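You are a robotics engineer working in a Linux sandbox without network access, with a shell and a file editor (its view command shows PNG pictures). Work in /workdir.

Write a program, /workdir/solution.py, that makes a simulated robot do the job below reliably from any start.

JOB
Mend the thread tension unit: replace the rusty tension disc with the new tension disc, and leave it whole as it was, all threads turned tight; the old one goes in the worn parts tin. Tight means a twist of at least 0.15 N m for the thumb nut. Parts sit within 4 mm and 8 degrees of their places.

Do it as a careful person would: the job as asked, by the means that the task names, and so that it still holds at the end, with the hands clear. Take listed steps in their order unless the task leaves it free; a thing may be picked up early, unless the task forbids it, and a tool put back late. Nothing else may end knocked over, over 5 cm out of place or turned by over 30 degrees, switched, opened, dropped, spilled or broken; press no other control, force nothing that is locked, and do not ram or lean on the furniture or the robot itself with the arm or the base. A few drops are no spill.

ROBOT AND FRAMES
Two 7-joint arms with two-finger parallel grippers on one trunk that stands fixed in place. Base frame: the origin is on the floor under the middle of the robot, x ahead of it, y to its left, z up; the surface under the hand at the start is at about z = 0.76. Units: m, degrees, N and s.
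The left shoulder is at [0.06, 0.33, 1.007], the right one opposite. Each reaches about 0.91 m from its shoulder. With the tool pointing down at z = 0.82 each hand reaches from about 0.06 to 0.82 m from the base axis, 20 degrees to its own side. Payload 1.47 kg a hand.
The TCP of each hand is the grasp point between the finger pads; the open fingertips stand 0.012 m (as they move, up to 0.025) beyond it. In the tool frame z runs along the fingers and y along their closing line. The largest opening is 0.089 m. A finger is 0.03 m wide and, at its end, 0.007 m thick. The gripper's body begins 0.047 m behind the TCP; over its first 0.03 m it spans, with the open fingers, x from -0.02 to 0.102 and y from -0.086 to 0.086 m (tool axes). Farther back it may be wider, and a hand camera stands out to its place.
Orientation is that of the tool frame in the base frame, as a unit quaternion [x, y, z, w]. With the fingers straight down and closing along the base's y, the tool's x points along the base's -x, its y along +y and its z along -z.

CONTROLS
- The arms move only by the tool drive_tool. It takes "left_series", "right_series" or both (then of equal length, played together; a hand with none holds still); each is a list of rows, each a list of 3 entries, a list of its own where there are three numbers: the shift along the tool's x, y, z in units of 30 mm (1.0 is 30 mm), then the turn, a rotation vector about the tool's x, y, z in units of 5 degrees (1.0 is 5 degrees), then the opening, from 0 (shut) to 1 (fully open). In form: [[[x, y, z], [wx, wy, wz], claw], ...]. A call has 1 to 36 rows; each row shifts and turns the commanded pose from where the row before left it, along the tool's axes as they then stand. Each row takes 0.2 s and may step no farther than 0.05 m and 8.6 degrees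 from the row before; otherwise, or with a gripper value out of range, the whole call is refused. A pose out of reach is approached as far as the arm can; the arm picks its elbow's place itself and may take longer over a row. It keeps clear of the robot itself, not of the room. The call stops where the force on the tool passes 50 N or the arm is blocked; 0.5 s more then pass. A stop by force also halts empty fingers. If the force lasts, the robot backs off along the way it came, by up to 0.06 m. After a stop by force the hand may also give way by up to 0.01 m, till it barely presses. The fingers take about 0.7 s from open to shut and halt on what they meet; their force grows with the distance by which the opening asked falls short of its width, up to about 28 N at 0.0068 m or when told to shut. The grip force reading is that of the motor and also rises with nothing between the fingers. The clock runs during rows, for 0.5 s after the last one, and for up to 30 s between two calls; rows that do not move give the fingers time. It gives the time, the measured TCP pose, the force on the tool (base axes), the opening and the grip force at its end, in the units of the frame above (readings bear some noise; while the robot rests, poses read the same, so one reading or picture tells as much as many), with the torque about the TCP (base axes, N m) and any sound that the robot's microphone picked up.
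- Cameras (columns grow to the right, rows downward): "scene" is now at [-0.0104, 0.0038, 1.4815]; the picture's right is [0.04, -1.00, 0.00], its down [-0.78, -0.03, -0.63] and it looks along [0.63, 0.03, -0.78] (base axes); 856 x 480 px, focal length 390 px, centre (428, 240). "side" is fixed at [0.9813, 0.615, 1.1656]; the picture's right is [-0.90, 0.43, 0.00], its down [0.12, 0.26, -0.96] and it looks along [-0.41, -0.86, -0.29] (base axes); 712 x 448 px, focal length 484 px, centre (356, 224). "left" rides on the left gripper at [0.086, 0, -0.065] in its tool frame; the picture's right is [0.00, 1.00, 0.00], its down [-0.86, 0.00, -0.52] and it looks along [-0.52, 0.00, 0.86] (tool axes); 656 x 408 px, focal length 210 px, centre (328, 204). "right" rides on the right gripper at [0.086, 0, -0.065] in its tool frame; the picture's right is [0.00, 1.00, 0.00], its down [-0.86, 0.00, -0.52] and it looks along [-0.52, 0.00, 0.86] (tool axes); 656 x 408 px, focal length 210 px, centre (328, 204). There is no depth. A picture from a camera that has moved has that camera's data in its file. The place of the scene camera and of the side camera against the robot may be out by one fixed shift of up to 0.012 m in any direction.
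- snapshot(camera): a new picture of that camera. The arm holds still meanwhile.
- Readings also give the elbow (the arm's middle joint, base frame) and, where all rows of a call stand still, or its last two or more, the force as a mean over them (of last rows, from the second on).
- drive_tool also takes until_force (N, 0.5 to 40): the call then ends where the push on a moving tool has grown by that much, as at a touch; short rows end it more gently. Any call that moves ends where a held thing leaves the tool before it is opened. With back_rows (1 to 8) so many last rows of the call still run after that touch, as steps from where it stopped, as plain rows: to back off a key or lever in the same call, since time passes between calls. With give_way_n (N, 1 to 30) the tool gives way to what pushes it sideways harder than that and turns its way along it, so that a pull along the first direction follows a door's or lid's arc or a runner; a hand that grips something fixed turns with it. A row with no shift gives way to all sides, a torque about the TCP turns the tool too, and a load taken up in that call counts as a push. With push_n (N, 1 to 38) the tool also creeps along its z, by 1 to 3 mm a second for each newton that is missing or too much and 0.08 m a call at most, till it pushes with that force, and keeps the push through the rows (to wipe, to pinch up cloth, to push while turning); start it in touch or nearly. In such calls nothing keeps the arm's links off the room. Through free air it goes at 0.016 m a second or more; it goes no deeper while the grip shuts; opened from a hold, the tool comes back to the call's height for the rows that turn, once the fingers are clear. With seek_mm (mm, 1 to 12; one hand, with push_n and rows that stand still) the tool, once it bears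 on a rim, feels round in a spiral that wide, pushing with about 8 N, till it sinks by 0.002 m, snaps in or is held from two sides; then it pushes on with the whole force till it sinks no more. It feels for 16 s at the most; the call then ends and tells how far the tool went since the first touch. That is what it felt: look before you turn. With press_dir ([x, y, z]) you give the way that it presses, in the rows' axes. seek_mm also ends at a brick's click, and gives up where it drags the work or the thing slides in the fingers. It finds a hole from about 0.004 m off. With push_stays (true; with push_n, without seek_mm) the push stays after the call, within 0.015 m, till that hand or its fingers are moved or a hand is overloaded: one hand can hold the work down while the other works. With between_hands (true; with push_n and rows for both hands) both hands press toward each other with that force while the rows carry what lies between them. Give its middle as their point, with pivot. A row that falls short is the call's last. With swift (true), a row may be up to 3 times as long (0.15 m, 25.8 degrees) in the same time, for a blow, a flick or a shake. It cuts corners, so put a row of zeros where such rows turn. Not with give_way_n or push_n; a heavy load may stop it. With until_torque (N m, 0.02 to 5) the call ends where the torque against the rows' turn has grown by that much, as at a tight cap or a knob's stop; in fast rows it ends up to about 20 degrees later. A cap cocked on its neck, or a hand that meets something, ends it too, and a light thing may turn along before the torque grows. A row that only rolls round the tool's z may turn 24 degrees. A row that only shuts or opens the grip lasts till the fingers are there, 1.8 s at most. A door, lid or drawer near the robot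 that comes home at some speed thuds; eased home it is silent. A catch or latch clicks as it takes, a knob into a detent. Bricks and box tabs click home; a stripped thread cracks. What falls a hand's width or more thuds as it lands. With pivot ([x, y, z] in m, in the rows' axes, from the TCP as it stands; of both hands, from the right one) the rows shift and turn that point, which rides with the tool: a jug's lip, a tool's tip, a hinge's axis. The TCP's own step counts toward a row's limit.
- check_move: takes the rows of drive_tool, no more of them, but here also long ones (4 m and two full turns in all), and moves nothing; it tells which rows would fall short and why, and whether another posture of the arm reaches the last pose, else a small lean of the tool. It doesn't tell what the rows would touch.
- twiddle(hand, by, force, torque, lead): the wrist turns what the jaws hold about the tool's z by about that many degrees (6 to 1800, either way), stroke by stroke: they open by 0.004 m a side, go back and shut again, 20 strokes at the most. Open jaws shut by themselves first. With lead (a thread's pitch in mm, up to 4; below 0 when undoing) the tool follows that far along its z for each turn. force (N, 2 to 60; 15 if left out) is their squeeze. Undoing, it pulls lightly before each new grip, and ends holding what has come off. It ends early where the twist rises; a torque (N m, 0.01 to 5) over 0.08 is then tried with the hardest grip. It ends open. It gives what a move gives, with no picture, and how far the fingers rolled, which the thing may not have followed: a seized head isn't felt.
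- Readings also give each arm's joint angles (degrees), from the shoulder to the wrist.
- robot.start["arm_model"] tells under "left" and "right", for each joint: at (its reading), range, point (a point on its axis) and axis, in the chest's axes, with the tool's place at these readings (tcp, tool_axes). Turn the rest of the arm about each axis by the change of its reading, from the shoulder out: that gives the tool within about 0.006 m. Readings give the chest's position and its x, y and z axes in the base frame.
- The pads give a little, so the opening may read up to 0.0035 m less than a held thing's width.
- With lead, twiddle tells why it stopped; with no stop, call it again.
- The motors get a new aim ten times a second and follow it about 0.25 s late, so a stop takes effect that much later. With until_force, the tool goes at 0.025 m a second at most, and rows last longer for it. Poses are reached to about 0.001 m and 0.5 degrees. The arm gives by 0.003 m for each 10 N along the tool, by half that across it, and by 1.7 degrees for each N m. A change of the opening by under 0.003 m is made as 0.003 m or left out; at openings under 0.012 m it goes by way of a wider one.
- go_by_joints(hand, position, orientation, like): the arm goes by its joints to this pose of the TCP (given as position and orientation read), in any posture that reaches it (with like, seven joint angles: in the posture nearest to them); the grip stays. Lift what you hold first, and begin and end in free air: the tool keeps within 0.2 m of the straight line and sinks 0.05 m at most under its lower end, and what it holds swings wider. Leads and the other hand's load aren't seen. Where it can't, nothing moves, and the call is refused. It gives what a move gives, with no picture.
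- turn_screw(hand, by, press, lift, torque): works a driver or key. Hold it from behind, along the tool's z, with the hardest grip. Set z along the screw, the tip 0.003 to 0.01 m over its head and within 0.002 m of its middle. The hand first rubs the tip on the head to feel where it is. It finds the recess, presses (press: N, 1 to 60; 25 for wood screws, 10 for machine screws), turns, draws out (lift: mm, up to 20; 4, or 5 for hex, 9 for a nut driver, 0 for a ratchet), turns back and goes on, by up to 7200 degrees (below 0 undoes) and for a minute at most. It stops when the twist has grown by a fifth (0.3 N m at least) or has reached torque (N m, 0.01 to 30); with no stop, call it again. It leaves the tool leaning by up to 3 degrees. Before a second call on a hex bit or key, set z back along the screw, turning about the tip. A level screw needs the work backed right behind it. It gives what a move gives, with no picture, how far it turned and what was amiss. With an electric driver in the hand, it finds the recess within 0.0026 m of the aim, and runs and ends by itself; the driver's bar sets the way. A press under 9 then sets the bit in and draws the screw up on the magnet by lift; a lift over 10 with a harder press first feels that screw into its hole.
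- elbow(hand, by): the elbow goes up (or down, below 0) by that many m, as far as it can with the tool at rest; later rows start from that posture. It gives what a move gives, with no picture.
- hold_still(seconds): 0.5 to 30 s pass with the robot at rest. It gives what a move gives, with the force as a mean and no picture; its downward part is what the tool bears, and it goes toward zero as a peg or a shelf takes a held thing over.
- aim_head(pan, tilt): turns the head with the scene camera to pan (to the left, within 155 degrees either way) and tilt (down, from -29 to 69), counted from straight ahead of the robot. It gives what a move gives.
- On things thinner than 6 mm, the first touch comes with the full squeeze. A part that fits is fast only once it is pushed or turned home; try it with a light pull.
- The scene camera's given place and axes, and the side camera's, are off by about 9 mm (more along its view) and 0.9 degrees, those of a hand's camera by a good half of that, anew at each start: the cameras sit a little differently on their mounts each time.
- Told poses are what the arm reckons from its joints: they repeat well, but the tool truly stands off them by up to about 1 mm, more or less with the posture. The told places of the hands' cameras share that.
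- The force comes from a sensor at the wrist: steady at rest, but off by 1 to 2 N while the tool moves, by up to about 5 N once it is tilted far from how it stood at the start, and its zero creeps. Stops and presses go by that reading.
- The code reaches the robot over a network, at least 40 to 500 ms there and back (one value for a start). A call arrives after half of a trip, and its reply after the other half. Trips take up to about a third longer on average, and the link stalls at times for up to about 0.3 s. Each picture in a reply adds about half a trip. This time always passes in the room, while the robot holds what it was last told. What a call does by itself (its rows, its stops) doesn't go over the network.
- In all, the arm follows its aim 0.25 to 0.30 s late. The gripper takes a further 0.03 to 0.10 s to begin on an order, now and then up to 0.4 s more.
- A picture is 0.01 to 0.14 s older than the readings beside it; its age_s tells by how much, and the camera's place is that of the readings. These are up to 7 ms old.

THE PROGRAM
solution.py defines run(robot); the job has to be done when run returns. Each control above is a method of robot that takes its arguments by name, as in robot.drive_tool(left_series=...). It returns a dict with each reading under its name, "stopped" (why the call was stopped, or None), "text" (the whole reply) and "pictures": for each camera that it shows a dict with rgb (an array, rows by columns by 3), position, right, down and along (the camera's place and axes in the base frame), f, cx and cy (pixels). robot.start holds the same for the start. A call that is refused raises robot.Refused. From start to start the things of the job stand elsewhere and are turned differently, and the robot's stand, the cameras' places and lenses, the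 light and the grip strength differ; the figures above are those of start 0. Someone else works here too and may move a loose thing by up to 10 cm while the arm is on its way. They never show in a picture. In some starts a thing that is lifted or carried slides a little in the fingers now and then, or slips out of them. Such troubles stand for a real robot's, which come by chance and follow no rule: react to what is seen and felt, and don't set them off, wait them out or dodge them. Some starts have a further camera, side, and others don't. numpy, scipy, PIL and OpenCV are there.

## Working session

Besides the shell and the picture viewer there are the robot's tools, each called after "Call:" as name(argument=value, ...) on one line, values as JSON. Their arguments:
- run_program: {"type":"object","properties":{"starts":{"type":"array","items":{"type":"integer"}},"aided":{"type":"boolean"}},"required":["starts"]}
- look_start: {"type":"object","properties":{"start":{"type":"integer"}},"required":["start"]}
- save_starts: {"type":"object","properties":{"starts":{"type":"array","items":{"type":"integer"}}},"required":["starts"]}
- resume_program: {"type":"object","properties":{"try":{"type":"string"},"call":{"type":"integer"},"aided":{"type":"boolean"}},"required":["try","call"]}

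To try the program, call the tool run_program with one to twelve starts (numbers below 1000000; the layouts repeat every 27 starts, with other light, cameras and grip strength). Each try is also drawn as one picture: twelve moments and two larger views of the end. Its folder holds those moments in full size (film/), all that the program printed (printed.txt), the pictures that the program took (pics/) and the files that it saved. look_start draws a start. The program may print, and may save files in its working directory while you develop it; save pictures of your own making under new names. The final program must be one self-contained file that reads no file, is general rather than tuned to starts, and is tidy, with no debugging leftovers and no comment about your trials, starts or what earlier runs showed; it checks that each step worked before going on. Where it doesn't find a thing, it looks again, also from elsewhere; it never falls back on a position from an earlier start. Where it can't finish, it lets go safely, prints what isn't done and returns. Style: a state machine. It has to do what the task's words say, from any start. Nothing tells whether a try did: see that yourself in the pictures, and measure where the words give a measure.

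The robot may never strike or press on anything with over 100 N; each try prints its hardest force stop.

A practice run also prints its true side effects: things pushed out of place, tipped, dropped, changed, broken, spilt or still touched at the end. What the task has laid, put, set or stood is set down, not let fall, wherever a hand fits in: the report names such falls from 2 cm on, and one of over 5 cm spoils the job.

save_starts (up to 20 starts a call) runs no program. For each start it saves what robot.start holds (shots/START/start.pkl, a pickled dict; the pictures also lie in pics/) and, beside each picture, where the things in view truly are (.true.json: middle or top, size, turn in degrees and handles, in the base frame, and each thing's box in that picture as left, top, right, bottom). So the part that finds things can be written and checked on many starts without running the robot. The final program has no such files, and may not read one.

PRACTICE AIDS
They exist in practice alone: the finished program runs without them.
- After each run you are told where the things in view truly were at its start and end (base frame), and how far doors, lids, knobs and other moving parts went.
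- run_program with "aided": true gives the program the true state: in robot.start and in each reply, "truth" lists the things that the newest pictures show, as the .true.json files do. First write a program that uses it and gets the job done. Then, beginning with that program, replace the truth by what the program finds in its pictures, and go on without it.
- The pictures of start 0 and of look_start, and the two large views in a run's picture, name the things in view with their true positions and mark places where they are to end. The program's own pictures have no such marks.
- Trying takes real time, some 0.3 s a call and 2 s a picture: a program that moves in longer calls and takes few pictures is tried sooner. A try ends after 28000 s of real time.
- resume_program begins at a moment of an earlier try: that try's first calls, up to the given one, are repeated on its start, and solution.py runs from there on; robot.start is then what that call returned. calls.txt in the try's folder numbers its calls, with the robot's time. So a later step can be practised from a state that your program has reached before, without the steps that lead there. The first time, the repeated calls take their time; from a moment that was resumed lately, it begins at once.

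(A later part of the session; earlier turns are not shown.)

```bash
cd /workdir && for s in 47 40; do grep -E 'MAKE|RESULT|SETBACK' runs/027_start$s/log.txt | cut -c1-150; grep -E 'feel_down<set_down' runs/027_start$s/log.txt | cut -c1-200 | sed 's/drive<feel_to<feel_down<set_down<flip//' | grep new; done; grep -B2 -E 'passe|50 N|overload' runs/027_start40/log.txt | cut -c1-330
```

```text
   SETBACK (35, -75, 0.0) the new disc is not in the fingers
   SETBACK (35, -75, 0.0) the new disc is not in the fingers
   RESULT (35, -75, 0.0) 180
   SETBACK (35, -72, 0.0) the new disc is not in the fingers
   MAKE 180
   RESULT (35, -72, 0.0) 180
   RESULT (33, -75, 0.002) 180
   RESULT (36, -78, 0.0) 180
   RESULT (32, -73, 0.0) 180
   RESULT (35, -75, 0.003) 180
#58 102s  r [631.8, -141.2, 792.1] ln0.1,55.3 yw-90 j-141 F[-1.5, -0.3, -0.4] Tz-0.21 w39.6/28 STOP 7 (right hand): force new[632, -117, 796] y36 t70
#59 103s  r [630.8, -141.6, 791.8] ln0.0,55.3 yw-90 j-142 F[-1.4, -0.3, -0.4] Tz-0.20 w39.6/28 STOP 2 (right hand): force new[631, -117, 796] y36 t70
#93 156s  r [631.4, -140.6, 783.7] ln0.0,53.8 yw-90 j-139 F[-1.6, -0.3, 0.0] Tz-0.21 w39.6/27 STOP 9 (right hand): force new[631, -116, 785] y-134 t100
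#110 190s  r [630.9, -141.0, 786.9] ln0.2,54.5 yw-90 j-139 F[-1.0, -0.1, 0.9] Tz-0.15 w40.0/27 STOP 8 (right hand): force new[631, -116, 791] y-24 t73
#111 192s  r [630.9, -141.2, 786.6] ln0.3,54.4 yw-90 j-139 F[-1.6, -0.3, 0.3] Tz-0.21 w40.0/28 STOP 2 (right hand): force new[631, -116, 790] y-23 t73
#130 226s  r [630.8, -140.8, 792.2] ln-0.1,55.3 yw-90 j-139 F[-1.1, -0.2, 0.7] Tz-0.17 w39.6/28 STOP 7 (right hand): force new[631, -115, 794] y178 t72
#150 260s  r [631.6, -141.1, 797.0] ln-0.1,56.0 yw-90 j-140 F[-1.4, -0.3, -0.4] Tz-0.20 w39.6/28 STOP 5 (right hand): force new[632, -116, 802] y15 t67
#151 261s  r [631.4, -141.1, 796.7] ln0.1,56.0 yw-90 j-140 F[-1.8, 0.0, 0.8] Tz-0.23 w39.6/28 STOP 2 (right hand): force new[631, -116, 802] y15 t67
#170 295s  r [631.2, -141.9, 788.4] ln0.2,54.7 yw-90 j-138 F[-1.4, 0.6, 0.5] Tz-0.20 w40.0/27 STOP 8 (right hand): force new[631, -117, 791] y-153 t75
#190 329s  r [630.0, -140.6, 791.8] ln-0.0,55.3 yw-90 j-138 F[-1.2, 0.4, 0.9] Tz-0.18 w38.8/28 STOP 7 (right hand): force new[630, -115, 794] y125 t70
   MAKE 180
   SETBACK (35, -75, 0.0) the hand did not get to its place (stopped in row 2 (right hand): the force on the tool passed its limit at 50 N (the readin
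   RESULT (35, -75, 0.0) 180
   SETBACK (35, -72, 0.0) the hand did not get to its place (None)
   SETBACK (35, -72, 0.0) the hand did not get to its place (None)
   SETBACK (35, -72, 0.0) the hand did not get to its place (None)
   SETBACK (33, -75, 0.002) the new disc is not in the fingers
   SETBACK (33, -75, 0.002) the hand did not get to its place (None)
   SETBACK (33, -75, 0.002) the hand did not get to its place (None)
   SETBACK (36, -78, 0.0) the hand did not get to its place (None)
   SETBACK (36, -78, 0.0) the new disc is not in the fingers
   MAKE 180
   SETBACK (36, -78, 0.0) the hand did not get to its place (stopped in row 2 (right hand): the force on the tool passed its limit at 50 N (the readin
   MAKE 180
   SETBACK (32, -73, 0.0) the hand did not get to its place (stopped in row 2 (right hand): the force on the tool passed its limit at 50 N (the readin
   RESULT (32, -73, 0.0) 180
   SETBACK (35, -75, 0.003) the hand did not get to its place (None)
   SETBACK (35, -75, 0.003) the new disc is not in the fingers
   SETBACK (35, -75, 0.003) the hand did not get to its place (None)
#34 58s  r [677.0, -150.4, 783.0] ln0.0,53.7 yw-90 j-133 F[-0.7, 0.2, 1.6] Tz-0.09 w38.0/27 STOP 9 (right hand): force new[677, -124, 782] y-85 t104
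#70 117s  r [677.4, -150.9, 791.5] ln0.1,55.3 yw-90 j-132 F[0.0, 0.5, -0.1] Tz-0.01 w39.9/28 stops so far: 1, the hardest at 50 N STOP 7 (right hand): force new[67
#171 263s  r [677.3, -151.0, 783.5] ln0.3,53.8 yw-90 j-128 F[-0.3, 0.6, 1.0] Tz-0.06 w39.9/28 stops so far: 1, the hardest at 50 N STOP 9 (right hand): force new[6
#202 321s  r [677.6, -151.3, 783.4] ln0.2,53.8 yw-90 j-127 F[-0.8, 0.5, 0.5] Tz-0.12 w38.4/27 stops so far: 2, the hardest at 50 N STOP 9 (right hand): force new[6
#203 322s  r [677.8, -151.4, 783.3] ln0.2,53.8 yw-90 j-127 F[-0.4, 0.6, -0.1] Tz-0.06 w38.4/27 stops so far: 2, the hardest at 50 N STOP 2 (right hand): force new[
#238 380s  r [677.2, -151.2, 788.7] ln0.2,54.8 yw-90 j-129 F[-0.9, 0.4, 0.1] Tz-0.13 w38.9/28 stops so far: 3, the hardest at 50 N STOP 8 (right hand): force new[6
#239 381s  r [677.3, -151.1, 788.6] ln0.3,54.8 yw-90 j-129 F[-1.3, 0.2, 0.4] Tz-0.17 w38.9/28 stops so far: 3, the hardest at 50 N STOP 2 (right hand): force new[6
#48 80s drive<move<go<travel<hover r [675.9, -149.2, 871.8] ln-20.1,15.5 yw142 j46 F[0.2, -0.1, -1.0] Tz0.02 w39.7/28 right hand out of reach, approached as far as the arm can: row 8 (row 8: the arm is stretched; short by 0.001 m and 5.0 degrees) new[676, -149, 847] y-47 t171
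#49 84s drive<move<go<flip<_work r [675.9, -148.4, 873.3] ln43.7,-34.0 yw142 j107 F[0.4, 0.5, -0.4] Tz-0.15 w39.7/28  new[695, -163, 878] y166 t70
#50 85s drive<move<go<set_down<flip r [681.6, -155.0, 856.3] ln42.9,-33.9 yw138 j106 F[0.3, 0.5, 0.9] Tz-0.09 w39.7/27 stops so far: 1, the hardest at 50 N STOP 2 (right hand): the force on the tool passed its limit at 50 N (the readings are from after the stop) blk[577, -62, 796] y-116 t0 new[701, -170, 860] y171 t72 cup[577, -
   SETBACK (35, -75, 0.0) the hand did not get to its place (stopped in row 2 (right hand): the force on the tool passed its limit at 50 N (the readings are from after the stop); the commanded pose is now the measured one)
#51 88s drive<set_opening<let_go<_work r [681.7, -154.8, 856.4] ln42.9,-34.0 yw138 j107 F[0.2, 0.4, -0.1] Tz-0.09 w51.7/0 heard: thud stops so far: 1, the hardest at 50 N new[738, -196, 764] y-50 t180
#52 89s drive<lift<rise<lift_clear<let_go r [680.6, -154.5, 871.2] ln42.9,-34.2 yw139 j105 F[0.3, 0.3, 0.1] Tz-0.10 w51.7/0 stops so far: 1, the hardest at 50 N 
#53 92s drive<move<go<lift_clear<let_go r [680.3, -154.0, 871.2] ln0.5,-0.8 yw141 j46 F[0.1, 0.0, 0.1] Tz-0.01 w51.7/0 stops so far: 1, the hardest at 50 N 
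#54 94s drive<move<go<travel<_work r [679.3, -153.6, 929.1] ln0.4,-0.6 yw141 j46 F[0.1, 0.0, -0.1] Tz0.00 w51.7/0 stops so far: 1, the hardest at 50 N 
--
#56 snap 12 right look<truth<_work 
#57 snap 13 right look<truth<flip<_work 
#58 95s drive<move<go<travel<hover r [694.7, -195.3, 929.4] ln0.3,-0.6 yw141 j43 F[0.0, 0.2, 0.0] Tz0.00 w54.4/0 stops so far: 1, the hardest at 50 N 
#59 96s drive<move<go<travel<hover r [694.5, -196.0, 929.0] ln0.2,-0.5 yw70 j110 F[-0.2, -0.2, -0.1] Tz0.00 w54.4/0 stops so far: 1, the hardest at 50 N 
#60 98s drive<move<go<travel<hover r [715.6, -254.7, 872.9] ln11.5,30.3 yw70 j75 F[0.2, -0.1, 0.1] Tz0.01 w54.4/0 stops so far: 1, the hardest at 50 N 
#61 99s drive<move<go<grasp<flip r [736.2, -200.6, 822.9] ln11.1,30.8 yw70 j77 F[0.0, -0.1, -0.1] Tz-0.01 w54.4/0 stops so far: 1, the hardest at 50 N 
#62 102s drive<feel_to<descend<grasp<flip r [736.1, -199.7, 789.0] ln11.1,30.8 yw70 j74 F[0.3, 0.3, 0.0] Tz0.00 w54.4/0 stops so far: 1, the hardest at 50 N 
#63 104s drive<set_opening<grasp<flip<_work r [736.1, -199.8, 789.0] ln11.1,30.8 yw70 j74 F[0.2, 0.2, -0.2] Tz-0.01 w39.9/28 stops so far: 1, the hardest at 50 N 
#64 105s drive<lift<rise<lift_clear<grasp r [736.1, -200.2, 871.8] ln11.1,30.8 yw70 j80 F[0.0, 0.0, -0.6] Tz-0.01 w39.9/28 stops so far: 1, the hardest at 50 N new[738, -196, 847] y-50 t180
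#65 107s drive<move<go<travel<hover r [688.8, -161.3, 871.7] ln0.3,-0.4 yw70 j111 F[0.1, 0.2, -0.1] Tz0.00 w39.9/28 stops so far: 1, the hardest at 50 N new[686, -171, 849] y-45 t145
#66 110s drive<move<go<travel<hover r [689.3, -160.9, 872.6] ln-0.2,-0.2 yw-90 j-75 F[-0.1, 0.1, -0.4] Tz0.00 w39.9/27 stops so far: 1, the hardest at 50 N new[689, -150, 850] y154 t145
#67 111s drive<move<go<travel<hover r [677.0, -151.2, 873.3] ln-0.0,-0.3 yw-90 j-74 F[0.0, -0.2, -0.5] Tz0.00 w39.9/28 stops so far: 1, the hardest at 50 N new[677, -140, 850] y154 t145
#68 114s drive<move<go<flip<_work r [677.1, -151.6, 873.4] ln0.2,55.3 yw-89 j-127 F[-0.2, 0.3, -0.4] Tz-0.04 w39.9/28 stops so far: 1, the hardest at 50 N new[677, -126, 878] y-169 t70
#69 115s drive<move<go<set_down<flip r [677.3, -151.4, 809.2] ln0.0,55.3 yw-90 j-131 F[0.2, 0.1, -0.6] Tz-0.01 w39.9/28 stops so far: 1, the hardest at 50 N new[678, -126, 814] y-169 t70
#70 117s drive<feel_to<feel_down<set_down<flip r [677.4, -150.9, 791.5] ln0.1,55.3 yw-90 j-132 F[0.0, 0.5, -0.1] Tz-0.01 w39.9/28 stops so far: 1, the hardest at 50 N STOP 7 (right hand): force new[678, -126, 796] y-169 t70
#71 118s drive<feel_to<feel_down<set_down<flip r [677.4, -151.0, 791.5] ln0.1,55.3 yw-90 j-132 F[-1.0, 0.4, 1.1] Tz-0.12 w39.9/28 stops so far: 1, the hardest at 50 N STOP 2 (right hand): force 
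#72 119s drive<set_opening<let_go<flip<_work r [677.5, -151.0, 791.5] ln0.1,55.3 yw-90 j-132 F[-0.3, 0.1, -0.1] Tz-0.06 w52.1/0 stops so far: 1, the hardest at 50 N new[679, -92, 764] y159 t180
#73 121s drive<lift<rise<lift_clear<let_go r [676.4, -150.5, 872.9] ln0.1,55.3 yw-90 j-127 F[-0.1, 0.2, -0.4] Tz-0.02 w52.1/0 stops so far: 1, the hardest at 50 N 
#74 125s drive<move<go<lift_clear<let_go r [677.5, -151.0, 873.1] ln-0.0,-0.2 yw-90 j-73 F[-0.1, 0.2, -0.2] Tz0.00 w52.1/0 stops so far: 1, the hardest at 50 N 
#75 126s drive<move<go<travel<flip r [676.9, -143.9, 908.8] ln-0.0,-0.2 yw-90 j-73 F[0.0, 0.0, 0.0] Tz-0.01 w52.1/0 stops so far: 1, the hardest at 50 N 
--
#78 snap 16 right look<truth<_work 
#79 snap 17 right look<truth<flip<_work 
#80 128s drive<move<go<travel<hover r [685.8, -145.9, 909.9] ln-0.0,-0.2 yw-90 j-73 F[-0.1, 0.0, 0.0] Tz0.00 w52.1/0 stops so far: 1, the hardest at 50 N 
#81 130s drive<move<go<travel<hover r [686.0, -145.6, 909.3] ln0.1,0.2 yw110 j77 F[0.1, 0.2, -0.4] Tz0.00 w52.1/0 stops so far: 1, the hardest at 50 N 
#82 133s drive<move<go<travel<hover r [701.3, -152.1, 873.2] ln-11.4,30.9 yw110 j63 F[0.1, 0.0, -0.4] Tz0.01 w52.1/0 stops so far: 1, the hardest at 50 N 
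#83 134s drive<move<go<grasp<flip r [681.2, -97.9, 823.7] ln-11.4,30.9 yw110 j62 F[0.0, -0.5, 0.1] Tz-0.01 w52.1/0 stops so far: 1, the hardest at 50 N 
#84 136s drive<feel_to<descend<grasp<flip r [680.4, -96.1, 789.1] ln-11.3,30.9 yw110 j60 F[-0.3, 0.0, 0.4] Tz-0.02 w52.1/0 stops so far: 1, the hardest at 50 N 
#85 138s drive<set_opening<grasp<flip<_work r [680.4, -96.3, 789.0] ln-11.3,30.8 yw110 j60 F[-0.3, -0.2, 0.2] Tz-0.02 w39.3/28 stops so far: 1, the hardest at 50 N 
#86 139s drive<lift<rise<lift_clear<grasp r [680.4, -96.8, 872.2] ln-11.3,30.8 yw110 j65 F[0.1, 0.2, -0.5] Tz0.01 w39.3/28 stops so far: 1, the hardest at 50 N new[679, -92, 847] y159 t180
#87 141s drive<move<go<travel<hover r [678.5, -104.3, 872.4] ln-19.3,21.4 yw132 j58 F[-0.1, 0.1, -0.6] Tz0.01 w39.3/27 right hand out of reach, approached as far as the arm can: row 5 (row 5: the arm is stretched; short by 0.002 m and 5.0 degrees) stops so far: 1, the hardest at 50 N new[677, -102, 847] y-179 t175
   SETBACK (35, -72, 0.0) the hand did not get to its place (None)
#88 142s drive<set_opening<let_go<_work r [678.6, -104.3, 872.5] ln-19.3,21.4 yw132 j58 F[-0.3, 0.2, -0.2] Tz0.01 w51.2/0 stops so far: 1, the hardest at 50 N new[678, -102, 764] y172 t180
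#89 144s drive<move<go<travel<_work r [677.3, -104.4, 930.0] ln0.0,0.1 yw132 j62 F[0.4, -0.3, -0.4] Tz-0.01 w51.2/0 stops so far: 1, the hardest at 50 N 
--
#91 snap 19 right look<truth<_work 
#92 snap 20 right look<truth<flip<_work 
#93 147s drive<move<go<travel<hover r [700.0, -161.6, 872.3] ln-11.3,30.9 yw110 j63 F[-0.3, 0.3, -0.2] Tz-0.01 w54.0/0 stops so far: 1, the hardest at 50 N 
#94 148s drive<move<go<grasp<flip r [679.9, -106.0, 824.1] ln-11.3,30.9 yw110 j62 F[0.1, -0.6, 0.5] Tz-0.02 w54.4/0 stops so far: 1, the hardest at 50 N 
#95 151s drive<feel_to<descend<grasp<flip r [680.2, -105.9, 788.9] ln-11.3,30.9 yw110 j60 F[-0.2, 0.1, -0.3] Tz-0.01 w54.0/0 stops so far: 1, the hardest at 50 N 
#96 152s drive<set_opening<grasp<flip<_work r [680.1, -105.9, 788.9] ln-11.4,30.9 yw110 j60 F[-0.4, 0.0, 0.1] Tz-0.01 w39.9/28 stops so far: 1, the hardest at 50 N new[679, -102, 764] y172 t180
#97 154s drive<lift<rise<lift_clear<grasp r [679.4, -106.4, 873.1] ln-11.4,30.9 yw110 j65 F[-0.2, -0.2, -0.4] Tz-0.02 w39.9/28 stops so far: 1, the hardest at 50 N new[678, -102, 848] y172 t180
#98 156s drive<move<go<travel<hover r [678.2, -113.9, 873.4] ln-19.5,20.2 yw134 j58 F[0.1, 0.3, -0.7] Tz0.03 w39.9/28 right hand out of reach, approached as far as the arm can: row 5 (row 5: the arm is stretched; short by 0.002 m and 6.0 degrees) stops so far: 1, the hardest at 50 N new[677, -112, 848] y-165 t174
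   SETBACK (35, -72, 0.0) the hand did not get to its place (None)
#99 157s drive<set_opening<let_go<_work r [678.2, -113.7, 872.9] ln-19.5,20.4 yw134 j58 F[-0.1, -0.2, -0.2] Tz-0.01 w52.1/0 heard: thud stops so far: 1, the hardest at 50 N new[675, -118, 765] y-163 t177
#100 159s drive<move<go<travel<_work r [676.9, -113.2, 929.5] ln-0.1,0.3 yw134 j60 F[0.0, 0.3, -0.2] Tz-0.01 w52.1/0 stops so far: 1, the hardest at 50 N new[675, -118, 764] y-163 t180
--
#102 snap 22 right look<truth<_work 
#103 snap 23 right look<truth<flip<_work 
#104 161s drive<move<go<travel<hover r [696.4, -177.9, 872.2] ln-11.5,31.0 yw110 j62 F[-0.1, 0.1, -0.3] Tz0.00 w52.1/0 stops so far: 1, the hardest at 50 N 
#105 162s drive<move<go<grasp<flip r [676.4, -122.2, 823.4] ln-11.3,31.0 yw110 j61 F[0.2, -0.1, 0.2] Tz0.02 w52.1/0 stops so far: 1, the hardest at 50 N 
#106 165s drive<feel_to<descend<grasp<flip r [675.7, -121.9, 788.6] ln-11.3,31.0 yw110 j60 F[0.0, -0.1, -0.1] Tz0.01 w52.1/0 stops so far: 1, the hardest at 50 N 
#107 166s drive<set_opening<grasp<flip<_work r [675.8, -122.0, 788.6] ln-11.3,31.0 yw110 j59 F[-0.2, -0.2, 2.1] Tz0.02 w39.9/28 stops so far: 1, the hardest at 50 N 
#108 168s drive<lift<rise<lift_clear<grasp r [675.9, -122.2, 872.1] ln-11.4,31.0 yw110 j64 F[-0.2, 0.3, -0.8] Tz-0.02 w39.9/28 stops so far: 1, the hardest at 50 N new[675, -119, 847] y-163 t180
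#109 170s drive<move<go<travel<hover r [674.1, -128.4, 871.5] ln-20.5,18.7 yw138 j54 F[-0.1, -0.5, -0.8] Tz-0.02 w39.9/28 right hand out of reach, approached as far as the arm can: row 6 (row 6: the arm is stretched; short by 0.001 m and 5.0 degrees) stops so far: 1, the hardest at 50 N new[674, -128, 847] y-135 t174
   SETBACK (35, -72, 0.0) the hand did not get to its place (None)
#110 170s drive<set_opening<let_go<_work r [674.2, -128.4, 872.0] ln-20.5,18.7 yw138 j54 F[-0.3, -0.1, -0.1] Tz-0.01 w52.1/0 stops so far: 1, the hardest at 50 N new[681, -96, 764] y133 t0
#111 172s drive<move<go<travel<_work r [674.3, -128.3, 930.0] ln0.1,-0.0 yw138 j56 F[-0.2, -0.1, -0.1] Tz0.00 w52.1/0 stops so far: 1, the hardest at 50 N 
#112 snap 24 right look<truth<_work 
#113 snap 25 right look<truth<flip<_work 
#114 175s drive<move<go<travel<hover r [698.8, -144.7, 873.6] ln-10.0,26.6 yw110 j67 F[0.1, -0.2, 0.2] Tz-0.01 w52.1/0 stops so far: 1, the hardest at 50 N 
#115 176s drive<move<go<grasp<flip r [682.3, -99.9, 823.4] ln-9.9,27.1 yw110 j67 F[-0.2, -0.2, -0.1] Tz-0.01 w52.1/0 stops so far: 1, the hardest at 50 N 
#116 178s drive<feel_to<descend<grasp<flip r [682.7, -98.8, 788.4] ln-9.9,27.2 yw110 j65 F[0.0, 0.3, 0.2] Tz0.01 w52.1/0 stops so far: 1, the hardest at 50 N 
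< truncated lines 119-192 >
....2, -0.4] Tz-0.01 w39.3/28 right hand out of reach, approached as far as the arm can: row 8 (row 8: the arm is stretched; short by 0.001 m and 5.0 degrees) stops so far: 1, the hardest at 50 N new[678, -150, 847] y-174 t172
#186 289s drive<move<go<flip<_work r [678.0, -150.4, 872.2] ln42.7,-36.4 yw140 j129 F[0.0, 0.5, -0.1] Tz-0.09 w39.3/28 stops so far: 1, the hardest at 50 N new[697, -166, 878] y-109 t66
#187 290s drive<move<go<set_down<flip r [679.8, -153.6, 842.2] ln42.3,-36.3 yw140 j130 F[-0.6, 0.8, -1.0] Tz-0.04 w39.3/28 stops so far: 2, the hardest at 50 N STOP 2 (right hand): the force on the tool passed its limit at 50 N (the readings are from after the stop) new[698, -169, 847] y-110 t67
   SETBACK (36, -78, 0.0) the hand did not get to its place (stopped in row 2 (right hand): the force on the tool passed its limit at 50 N (the readings are from after the stop); the commanded pose is now the measured one)
#188 291s drive<set_opening<let_go<_work r [679.7, -153.8, 843.4] ln42.2,-36.7 yw138 j131 F[0.0, 0.6, 0.1] Tz-0.10 w51.2/0 stops so far: 2, the hardest at 50 N new[677, -159, 764] y-85 t0
#189 292s drive<lift<rise<lift_clear<let_go r [679.5, -154.5, 873.5] ln42.1,-36.7 yw140 j128 F[0.1, 0.4, 0.0] Tz-0.10 w51.2/0 stops so far: 2, the hardest at 50 N 
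#190 296s drive<move<go<lift_clear<let_go r [679.7, -153.1, 873.1] ln0.1,-0.3 yw139 j52 F[-0.2, 0.0, -0.2] Tz0.00 w51.2/0 stops so far: 2, the hardest at 50 N 
#191 298s drive<move<go<travel<_work r [679.7, -151.7, 930.3] ln0.1,-0.3 yw139 j53 F[-0.4, 0.0, -0.2] Tz0.00 w51.2/0 stops so far: 2, the hardest at 50 N 
#192 snap 39 right look<truth<_work 
#193 snap 40 right look<truth<flip<_work 
#194 300s drive<move<go<travel<hover r [686.4, -211.5, 873.8] ln-4.6,28.1 yw100 j66 F[-0.3, 0.2, -0.2] Tz-0.02 w54.0/0 stops so far: 2, the hardest at 50 N 
#195 302s drive<move<go<grasp<flip r [677.6, -163.3, 824.5] ln-4.7,28.0 yw100 j66 F[0.1, 0.0, 0.0] Tz0.00 w54.0/0 stops so far: 2, the hardest at 50 N 
#196 304s drive<feel_to<descend<grasp<flip r [678.1, -162.8, 789.2] ln-4.7,28.0 yw100 j64 F[-0.2, 0.3, 0.0] Tz-0.01 w54.0/0 stops so far: 2, the hardest at 50 N 
#197 306s drive<set_opening<grasp<flip<_work r [678.4, -162.9, 790.3] ln-4.5,28.0 yw100 j64 F[-0.6, 0.0, 2.6] Tz-0.02 w38.4/26 stops so far: 2, the hardest at 50 N new[678, -159, 764] y-83 t1
#198 308s drive<lift<rise<lift_clear<grasp r [677.2, -163.2, 873.4] ln-4.5,28.0 yw100 j69 F[-0.2, 0.3, -0.5] Tz-0.02 w38.4/27 stops so far: 2, the hardest at 50 N new[677, -159, 847] y-83 t1
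#199 314s drive<move<go<travel<hover r [677.3, -150.7, 873.6] ln0.2,-0.0 yw-90 j-71 F[0.2, 0.1, -0.4] Tz-0.01 w38.4/27 stops so far: 2, the hardest at 50 N new[677, -141, 849] y87 t30
#200 318s drive<move<go<flip<_work r [677.3, -150.3, 873.3] ln0.2,53.8 yw-89 j-121 F[0.0, 0.2, -0.6] Tz0.00 w38.4/27 stops so far: 2, the hardest at 50 N new[677, -124, 873] y-74 t99
#201 318s drive<move<go<set_down<flip r [677.5, -150.9, 811.6] ln0.3,53.8 yw-89 j-125 F[-0.4, 0.1, -0.5] Tz-0.06 w38.4/27 stops so far: 2, the hardest at 50 N new[678, -125, 812] y-75 t99
#202 321s drive<feel_to<feel_down<set_down<flip r [677.6, -151.3, 783.4] ln0.2,53.8 yw-90 j-127 F[-0.8, 0.5, 0.5] Tz-0.12 w38.4/27 stops so far: 2, the hardest at 50 N STOP 9 (right hand): force new[678, -125, 784] y-74 t99
#203 322s drive<feel_to<feel_down<set_down<flip r [677.8, -151.4, 783.3] ln0.2,53.8 yw-90 j-127 F[-0.4, 0.6, -0.1] Tz-0.06 w38.4/27 stops so far: 2, the hardest at 50 N STOP 2 (right hand): force new[678, -125, 783] y-74 t99
#204 323s drive<set_opening<let_go<flip<_work r [676.9, -150.5, 783.3] ln0.2,53.8 yw-90 j-127 F[-0.2, 0.1, -0.1] Tz-0.04 w51.2/0 stops so far: 2, the hardest at 50 N new[675, -150, 764] y-99 t180
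#205 325s drive<lift<rise<lift_clear<let_go r [677.3, -150.7, 873.2] ln0.3,53.7 yw-90 j-121 F[-0.2, 0.0, 0.2] Tz-0.04 w51.2/0 stops so far: 2, the hardest at 50 N 
#206 328s drive<move<go<lift_clear<let_go r [677.3, -151.1, 873.0] ln0.1,0.2 yw-90 j-70 F[0.1, -0.1, 0.0] Tz0.00 w51.2/0 stops so far: 2, the hardest at 50 N 
#207 330s drive<move<go<travel<flip r [676.9, -143.2, 907.8] ln0.1,0.2 yw-90 j-70 F[-0.2, 0.3, 0.1] Tz0.00 w51.2/0 stops so far: 2, the hardest at 50 N 
--
#209 snap 42 right look<truth<_work 
#210 snap 43 right look<truth<flip<_work 
#211 334s drive<move<go<travel<hover r [684.5, -205.2, 872.6] ln-5.3,29.8 yw100 j65 F[-0.4, -0.1, -0.2] Tz-0.03 w54.4/0 stops so far: 2, the hardest at 50 N 
#212 335s drive<move<go<grasp<flip r [675.7, -154.2, 823.8] ln-5.2,29.7 yw100 j65 F[-0.3, -0.2, -0.4] Tz-0.03 w54.4/0 stops so far: 2, the hardest at 50 N 
#213 337s drive<feel_to<descend<grasp<flip r [675.8, -154.2, 788.4] ln-5.3,29.8 yw100 j62 F[-0.2, 0.2, 0.0] Tz-0.01 w54.4/0 stops so far: 2, the hardest at 50 N 
#214 338s drive<set_opening<grasp<flip<_work r [675.8, -154.3, 788.7] ln-5.3,29.8 yw100 j62 F[-0.2, -0.4, 0.5] Tz0.00 w39.3/28 stops so far: 2, the hardest at 50 N 
#215 340s drive<lift<rise<lift_clear<grasp r [675.8, -154.4, 872.6] ln-5.5,29.8 yw100 j68 F[-0.2, 0.1, -1.1] Tz0.00 w39.3/28 stops so far: 2, the hardest at 50 N new[675, -150, 848] y-99 t180
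#216 344s drive<move<go<travel<hover r [674.3, -154.2, 872.6] ln-19.2,8.9 yw155 j36 F[-0.1, -0.1, -0.4] Tz0.00 w39.3/28 right hand out of reach, approached as far as the arm can: row 10 (row 10: the arm is stretched; short by 0.002 m and 3.0 degrees) stops so far: 2, the hardest at 50 N new[674, -154, 848] y-44 t170
#217 348s drive<move<go<flip<_work r [674.5, -154.7, 872.8] ln50.0,-22.7 yw156 j106 F[-0.3, 0.1, 0.1] Tz-0.04 w39.3/28 stops so far: 2, the hardest at 50 N new[697, -165, 875] y-152 t75
#218 349s drive<move<go<set_down<flip r [682.3, -155.3, 822.8] ln49.7,-22.6 yw154 j108 F[0.5, 0.4, 0.0] Tz-0.12 w39.3/28 stops so far: 3, the hardest at 50 N STOP 2 (right hand): the force on the tool passed its limit at 50 N (the readings are from after the stop) blk[575, -59, 796] y-118 t0 new[705, -165, 824] y-150 t76 cup[575
   SETBACK (32, -73, 0.0) the hand did not get to its place (stopped in row 2 (right hand): the force on the tool passed its limit at 50 N (the readings are from after the stop); the commanded pose is now the measured one)
#219 350s drive<set_opening<let_go<_work r [682.1, -155.4, 823.8] ln49.7,-22.6 yw154 j108 F[0.1, 0.4, 0.4] Tz-0.11 w51.2/0 stops so far: 3, the hardest at 50 N new[736, -177, 764] y-29 t180
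#220 352s drive<lift<rise<lift_clear<let_go r [682.4, -155.3, 873.8] ln49.6,-22.8 yw154 j103 F[0.2, 0.4, 0.1] Tz-0.10 w51.2/0 stops so far: 3, the hardest at 50 N 
#221 355s drive<move<go<lift_clear<let_go r [682.4, -154.7, 874.4] ln0.1,0.1 yw155 j34 F[0.0, 0.1, 0.0] Tz0.01 w51.2/0 stops so far: 3, the hardest at 50 N 
#222 356s drive<move<go<travel<_work r [682.5, -155.8, 930.1] ln0.1,0.1 yw155 j35 F[-0.1, 0.2, -0.3] Tz0.00 w51.2/0 stops so far: 3, the hardest at 50 N 
--
#224 snap 45 right look<truth<_work 
#225 snap 46 right look<truth<flip<_work 
#226 358s drive<move<go<travel<hover r [701.0, -188.7, 930.0] ln0.1,0.1 yw155 j32 F[-0.2, 0.4, 0.0] Tz-0.01 w54.0/0 stops so far: 3, the hardest at 50 N 
#227 359s drive<move<go<travel<hover r [700.8, -187.4, 929.4] ln0.2,-0.1 yw80 j104 F[-0.2, 0.2, 0.1] Tz0.00 w54.0/0 stops so far: 3, the hardest at 50 N 
#228 362s drive<move<go<travel<hover r [726.6, -232.3, 873.3] ln5.3,29.8 yw80 j76 F[-0.2, 0.2, 0.1] Tz-0.02 w54.0/0 stops so far: 3, the hardest at 50 N 
#229 363s drive<move<go<grasp<flip r [734.8, -182.0, 824.0] ln5.2,29.7 yw80 j78 F[0.3, 0.0, -0.1] Tz0.02 w54.0/0 stops so far: 3, the hardest at 50 N 
#230 365s drive<feel_to<descend<grasp<flip r [735.5, -181.7, 788.9] ln5.4,30.1 yw80 j75 F[-0.3, 0.1, 0.0] Tz-0.03 w54.0/0 stops so far: 3, the hardest at 50 N 
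#231 366s drive<set_opening<grasp<flip<_work r [735.7, -181.7, 789.3] ln5.4,30.1 yw80 j75 F[-0.3, -0.3, 1.9] Tz-0.02 w39.3/28 stops so far: 3, the hardest at 50 N new[737, -177, 764] y-29 t180
#232 368s drive<lift<rise<lift_clear<grasp r [734.7, -181.6, 872.4] ln5.3,30.1 yw80 j81 F[-0.2, 0.2, -0.5] Tz-0.02 w39.3/28 stops so far: 3, the hardest at 50 N new[736, -177, 847] y-29 t180
#233 370s drive<move<go<travel<hover r [701.8, -165.4, 873.8] ln-0.0,-0.2 yw80 j104 F[-0.2, 0.1, 0.2] Tz-0.01 w39.3/27 stops so far: 3, the hardest at 50 N new[700, -175, 850] y-26 t148
#234 372s drive<move<go<travel<hover r [700.9, -164.2, 872.2] ln0.2,-0.0 yw-90 j-72 F[-0.3, 0.1, -0.5] Tz0.00 w38.9/28 stops so far: 3, the hardest at 50 N new[701, -154, 848] y166 t143
#235 373s drive<move<go<travel<hover r [677.2, -151.3, 872.7] ln0.1,0.1 yw-90 j-70 F[-0.1, 0.1, -0.4] Tz0.00 w38.9/28 stops so far: 3, the hardest at 50 N new[677, -141, 849] y166 t143
#236 377s drive<move<go<flip<_work r [677.1, -151.4, 873.0] ln0.4,54.9 yw-90 j-124 F[-0.5, 0.0, -0.8] Tz-0.08 w38.9/28 stops so far: 3, the hardest at 50 N new[677, -125, 876] y-175 t70
#237 378s drive<move<go<set_down<flip r [677.7, -150.9, 811.1] ln0.3,54.8 yw-90 j-128 F[-0.2, -0.3, -0.2] Tz-0.05 w38.9/28 stops so far: 3, the hardest at 50 N new[678, -125, 814] y-175 t70
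#238 380s drive<feel_to<feel_down<set_down<flip r [677.2, -151.2, 788.7] ln0.2,54.8 yw-90 j-129 F[-0.9, 0.4, 0.1] Tz-0.13 w38.9/28 stops so far: 3, the hardest at 50 N STOP 8 (right hand): force new[677, -125, 791] y-175 t70
#239 381s drive<feel_to<feel_down<set_down<flip r [677.3, -151.1, 788.6] ln0.3,54.8 yw-90 j-129 F[-1.3, 0.2, 0.4] Tz-0.17 w38.9/28 stops so far: 3, the hardest at 50 N STOP 2 (right hand): force new[678, -125, 791] y-175 t70
#240 382s drive<set_opening<let_go<flip<_work r [677.4, -151.2, 788.6] ln0.3,54.8 yw-90 j-129 F[-0.8, 0.2, -0.2] Tz-0.12 w52.1/0 stops so far: 3, the hardest at 50 N new[669, -101, 764] y-170 t180
#241 384s drive<lift<rise<lift_clear<let_go r [676.8, -151.1, 872.6] ln0.3,54.8 yw-90 j-123 F[-0.5, -0.1, -0.1] Tz-0.09 w52.1/0 stops so far: 3, the hardest at 50 N 
#242 388s drive<move<go<lift_clear<let_go r [677.3, -151.2, 873.1] ln-0.0,-0.2 yw-90 j-70 F[-0.4, 0.2, 0.3] Tz0.00 w52.1/0 stops so far: 3, the hardest at 50 N 
#243 389s drive<move<go<travel<flip r [676.8, -143.4, 909.1] ln-0.2,0.0 yw-90 j-70 F[-0.4, 0.1, -0.2] Tz0.00 w52.1/0 stops so far: 3, the hardest at 50 N 
--
#246 snap 49 right look<truth<_work 
#247 snap 50 right look<truth<flip<_work 
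#248 394s drive<move<go<travel<hover r [691.6, -163.8, 872.5] ln-11.3,30.9 yw110 j62 F[-0.5, -0.1, -0.1] Tz-0.03 w52.1/0 stops so far: 3, the hardest at 50 N 
#249 395s drive<move<go<grasp<flip r [671.8, -108.6, 824.5] ln-11.3,30.9 yw110 j61 F[-0.3, 0.2, -0.2] Tz-0.01 w52.1/0 stops so far: 3, the hardest at 50 N 
#250 398s drive<feel_to<descend<grasp<flip r [672.0, -108.3, 788.9] ln-11.3,30.9 yw110 j60 F[-0.4, 0.2, -0.1] Tz-0.02 w52.1/0 stops so far: 3, the hardest at 50 N 
#251 400s drive<set_opening<grasp<flip<_work r [671.5, -107.7, 789.4] ln-11.3,30.9 yw110 j60 F[0.1, -0.7, 1.8] Tz-0.02 w38.9/28 stops so far: 3, the hardest at 50 N new[669, -100, 764] y-170 t180
#252 401s drive<lift<rise<lift_clear<grasp r [671.7, -107.6, 872.4] ln-11.5,30.8 yw110 j65 F[-0.4, 0.4, -0.7] Tz-0.02 w38.9/28 stops so far: 3, the hardest at 50 N new[669, -100, 847] y-170 t180
#253 403s drive<move<go<travel<hover r [670.2, -115.6, 872.3] ln-20.8,17.7 yw140 j55 F[-0.8, 0.3, -0.5] Tz-0.01 w38.9/27 right hand out of reach, approached as far as the arm can: row 6 (row 6: the arm is stretched; short by 0.003 m and 6.0 degrees) stops so far: 3, the hardest at 50 N new[666, -112, 846] y-141 t173
   SETBACK (35, -75, 0.003) the hand did not get to its place (None)
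#254 404s drive<set_opening<let_go<_work r [670.1, -115.4, 872.6] ln-20.7,17.8 yw140 j55 F[-0.5, 0.3, -0.3] Tz0.01 w51.7/0 stops so far: 3, the hardest at 50 N new[662, -108, 764] y-146 t180
#255 406s drive<move<go<travel<_work r [670.7, -116.6, 929.2] ln-0.1,0.1 yw140 j64 F[-0.1, 0.3, 0.0] Tz0.00 w51.7/0 stops so far: 3, the hardest at 50 N 
--
#257 snap 52 right look<truth<_work 
#258 snap 53 right look<truth<flip<_work 
#259 408s drive<move<go<travel<hover r [684.3, -170.9, 873.2] ln-11.0,31.0 yw110 j68 F[-0.3, 0.4, -0.1] Tz-0.01 w51.7/0 stops so far: 3, the hardest at 50 N 
#260 409s drive<move<go<grasp<flip r [664.1, -115.3, 824.4] ln-11.1,30.9 yw110 j69 F[-0.4, 0.2, 0.1] Tz-0.02 w51.7/0 stops so far: 3, the hardest at 50 N 
#261 412s drive<feel_to<descend<grasp<flip r [664.4, -114.9, 788.4] ln-11.1,31.0 yw110 j67 F[-0.5, 0.3, -0.4] Tz-0.03 w51.7/0 stops so far: 3, the hardest at 50 N 
#262 413s drive<set_opening<grasp<flip<_work r [664.4, -115.0, 788.4] ln-11.1,30.9 yw110 j67 F[-0.7, 0.0, -0.1] Tz-0.04 w38.9/28 stops so far: 3, the hardest at 50 N 
#263 415s drive<lift<rise<lift_clear<grasp r [664.0, -114.8, 857.3] ln-11.0,31.0 yw110 j70 F[-0.3, 0.1, 0.2] Tz-0.02 w0.0/21 stops so far: 3, the hardest at 50 N STOP 5 (right hand): the held thing left the tool new[658, -116, 764] y-142 t180
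   SETBACK (35, -75, 0.003) the new disc is not in the fingers
#264 416s drive<set_opening<let_go<_work r [664.0, -114.8, 857.4] ln-11.0,31.0 yw110 j70 F[-0.3, 0.0, 0.1] Tz-0.02 w51.2/0 stops so far: 3, the hardest at 50 N 
#265 417s drive<lift<rise<lift_clear<let_go r [663.7, -115.0, 872.3] ln-11.0,31.0 yw110 j71 F[-0.3, 0.1, 0.0] Tz-0.02 w51.2/0 stops so far: 3, the hardest at 50 N 
#266 419s drive<move<go<travel<_work r [664.9, -117.3, 930.1] ln0.2,0.1 yw110 j92 F[-0.3, 0.0, -0.2] Tz0.00 w51.2/0 stops so far: 3, the hardest at 50 N 
--
#268 snap 55 right look<truth<_work 
#269 snap 56 right look<truth<flip<_work 
#270 421s drive<move<go<travel<hover r [681.1, -178.2, 873.7] ln-11.1,30.9 yw110 j67 F[-0.5, 0.1, 0.0] Tz-0.03 w54.4/0 stops so far: 3, the hardest at 50 N 
#271 422s drive<move<go<grasp<flip r [660.4, -122.9, 823.0] ln-11.5,30.9 yw110 j67 F[-0.4, 0.5, -0.4] Tz-0.01 w54.0/0 stops so far: 3, the hardest at 50 N 
#272 425s drive<feel_to<descend<grasp<flip r [660.5, -123.1, 788.4] ln-11.3,31.0 yw110 j66 F[-0.6, 0.3, 0.1] Tz-0.03 w54.0/0 stops so far: 3, the hardest at 50 N 
#273 426s drive<set_opening<grasp<flip<_work r [660.5, -123.1, 788.5] ln-11.3,30.9 yw110 j66 F[-0.6, 0.3, 0.1] Tz-0.03 w38.9/27 stops so far: 3, the hardest at 50 N 
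#274 428s drive<lift<rise<lift_clear<grasp r [660.0, -122.7, 872.3] ln-11.3,30.9 yw110 j70 F[-0.6, 0.0, -0.7] Tz-0.04 w38.9/28 stops so far: 3, the hardest at 50 N new[658, -116, 848] y-142 t180
#275 430s drive<move<go<travel<hover r [662.3, -130.2, 871.6] ln-21.9,13.1 yw149 j48 F[-0.4, 0.6, -0.7] Tz0.02 w38.9/28 right hand out of reach, approached as far as the arm can: row 7 (row 7: the arm is stretched; short by 0.002 m and 3.0 degrees) stops so far: 3, the hardest at 50 N new[659, -128, 846] y-104 t171
   SETBACK (35, -75, 0.003) the hand did not get to its place (None)
#276 431s drive<set_opening<let_go<_work r [662.3, -130.1, 872.9] ln-21.8,13.1 yw149 j48 F[-0.4, 0.2, -0.1] Tz0.00 w50.8/0 stops so far: 3, the hardest at 50 N new[667, -132, 764] y-111 t180
#277 433s drive<move<go<travel<_work r [662.4, -131.4, 929.8] ln-0.1,0.4 yw149 j54 F[-0.1, 0.3, -0.2] Tz0.01 w50.8/0 stops so far: 3, the hardest at 50 N 
```

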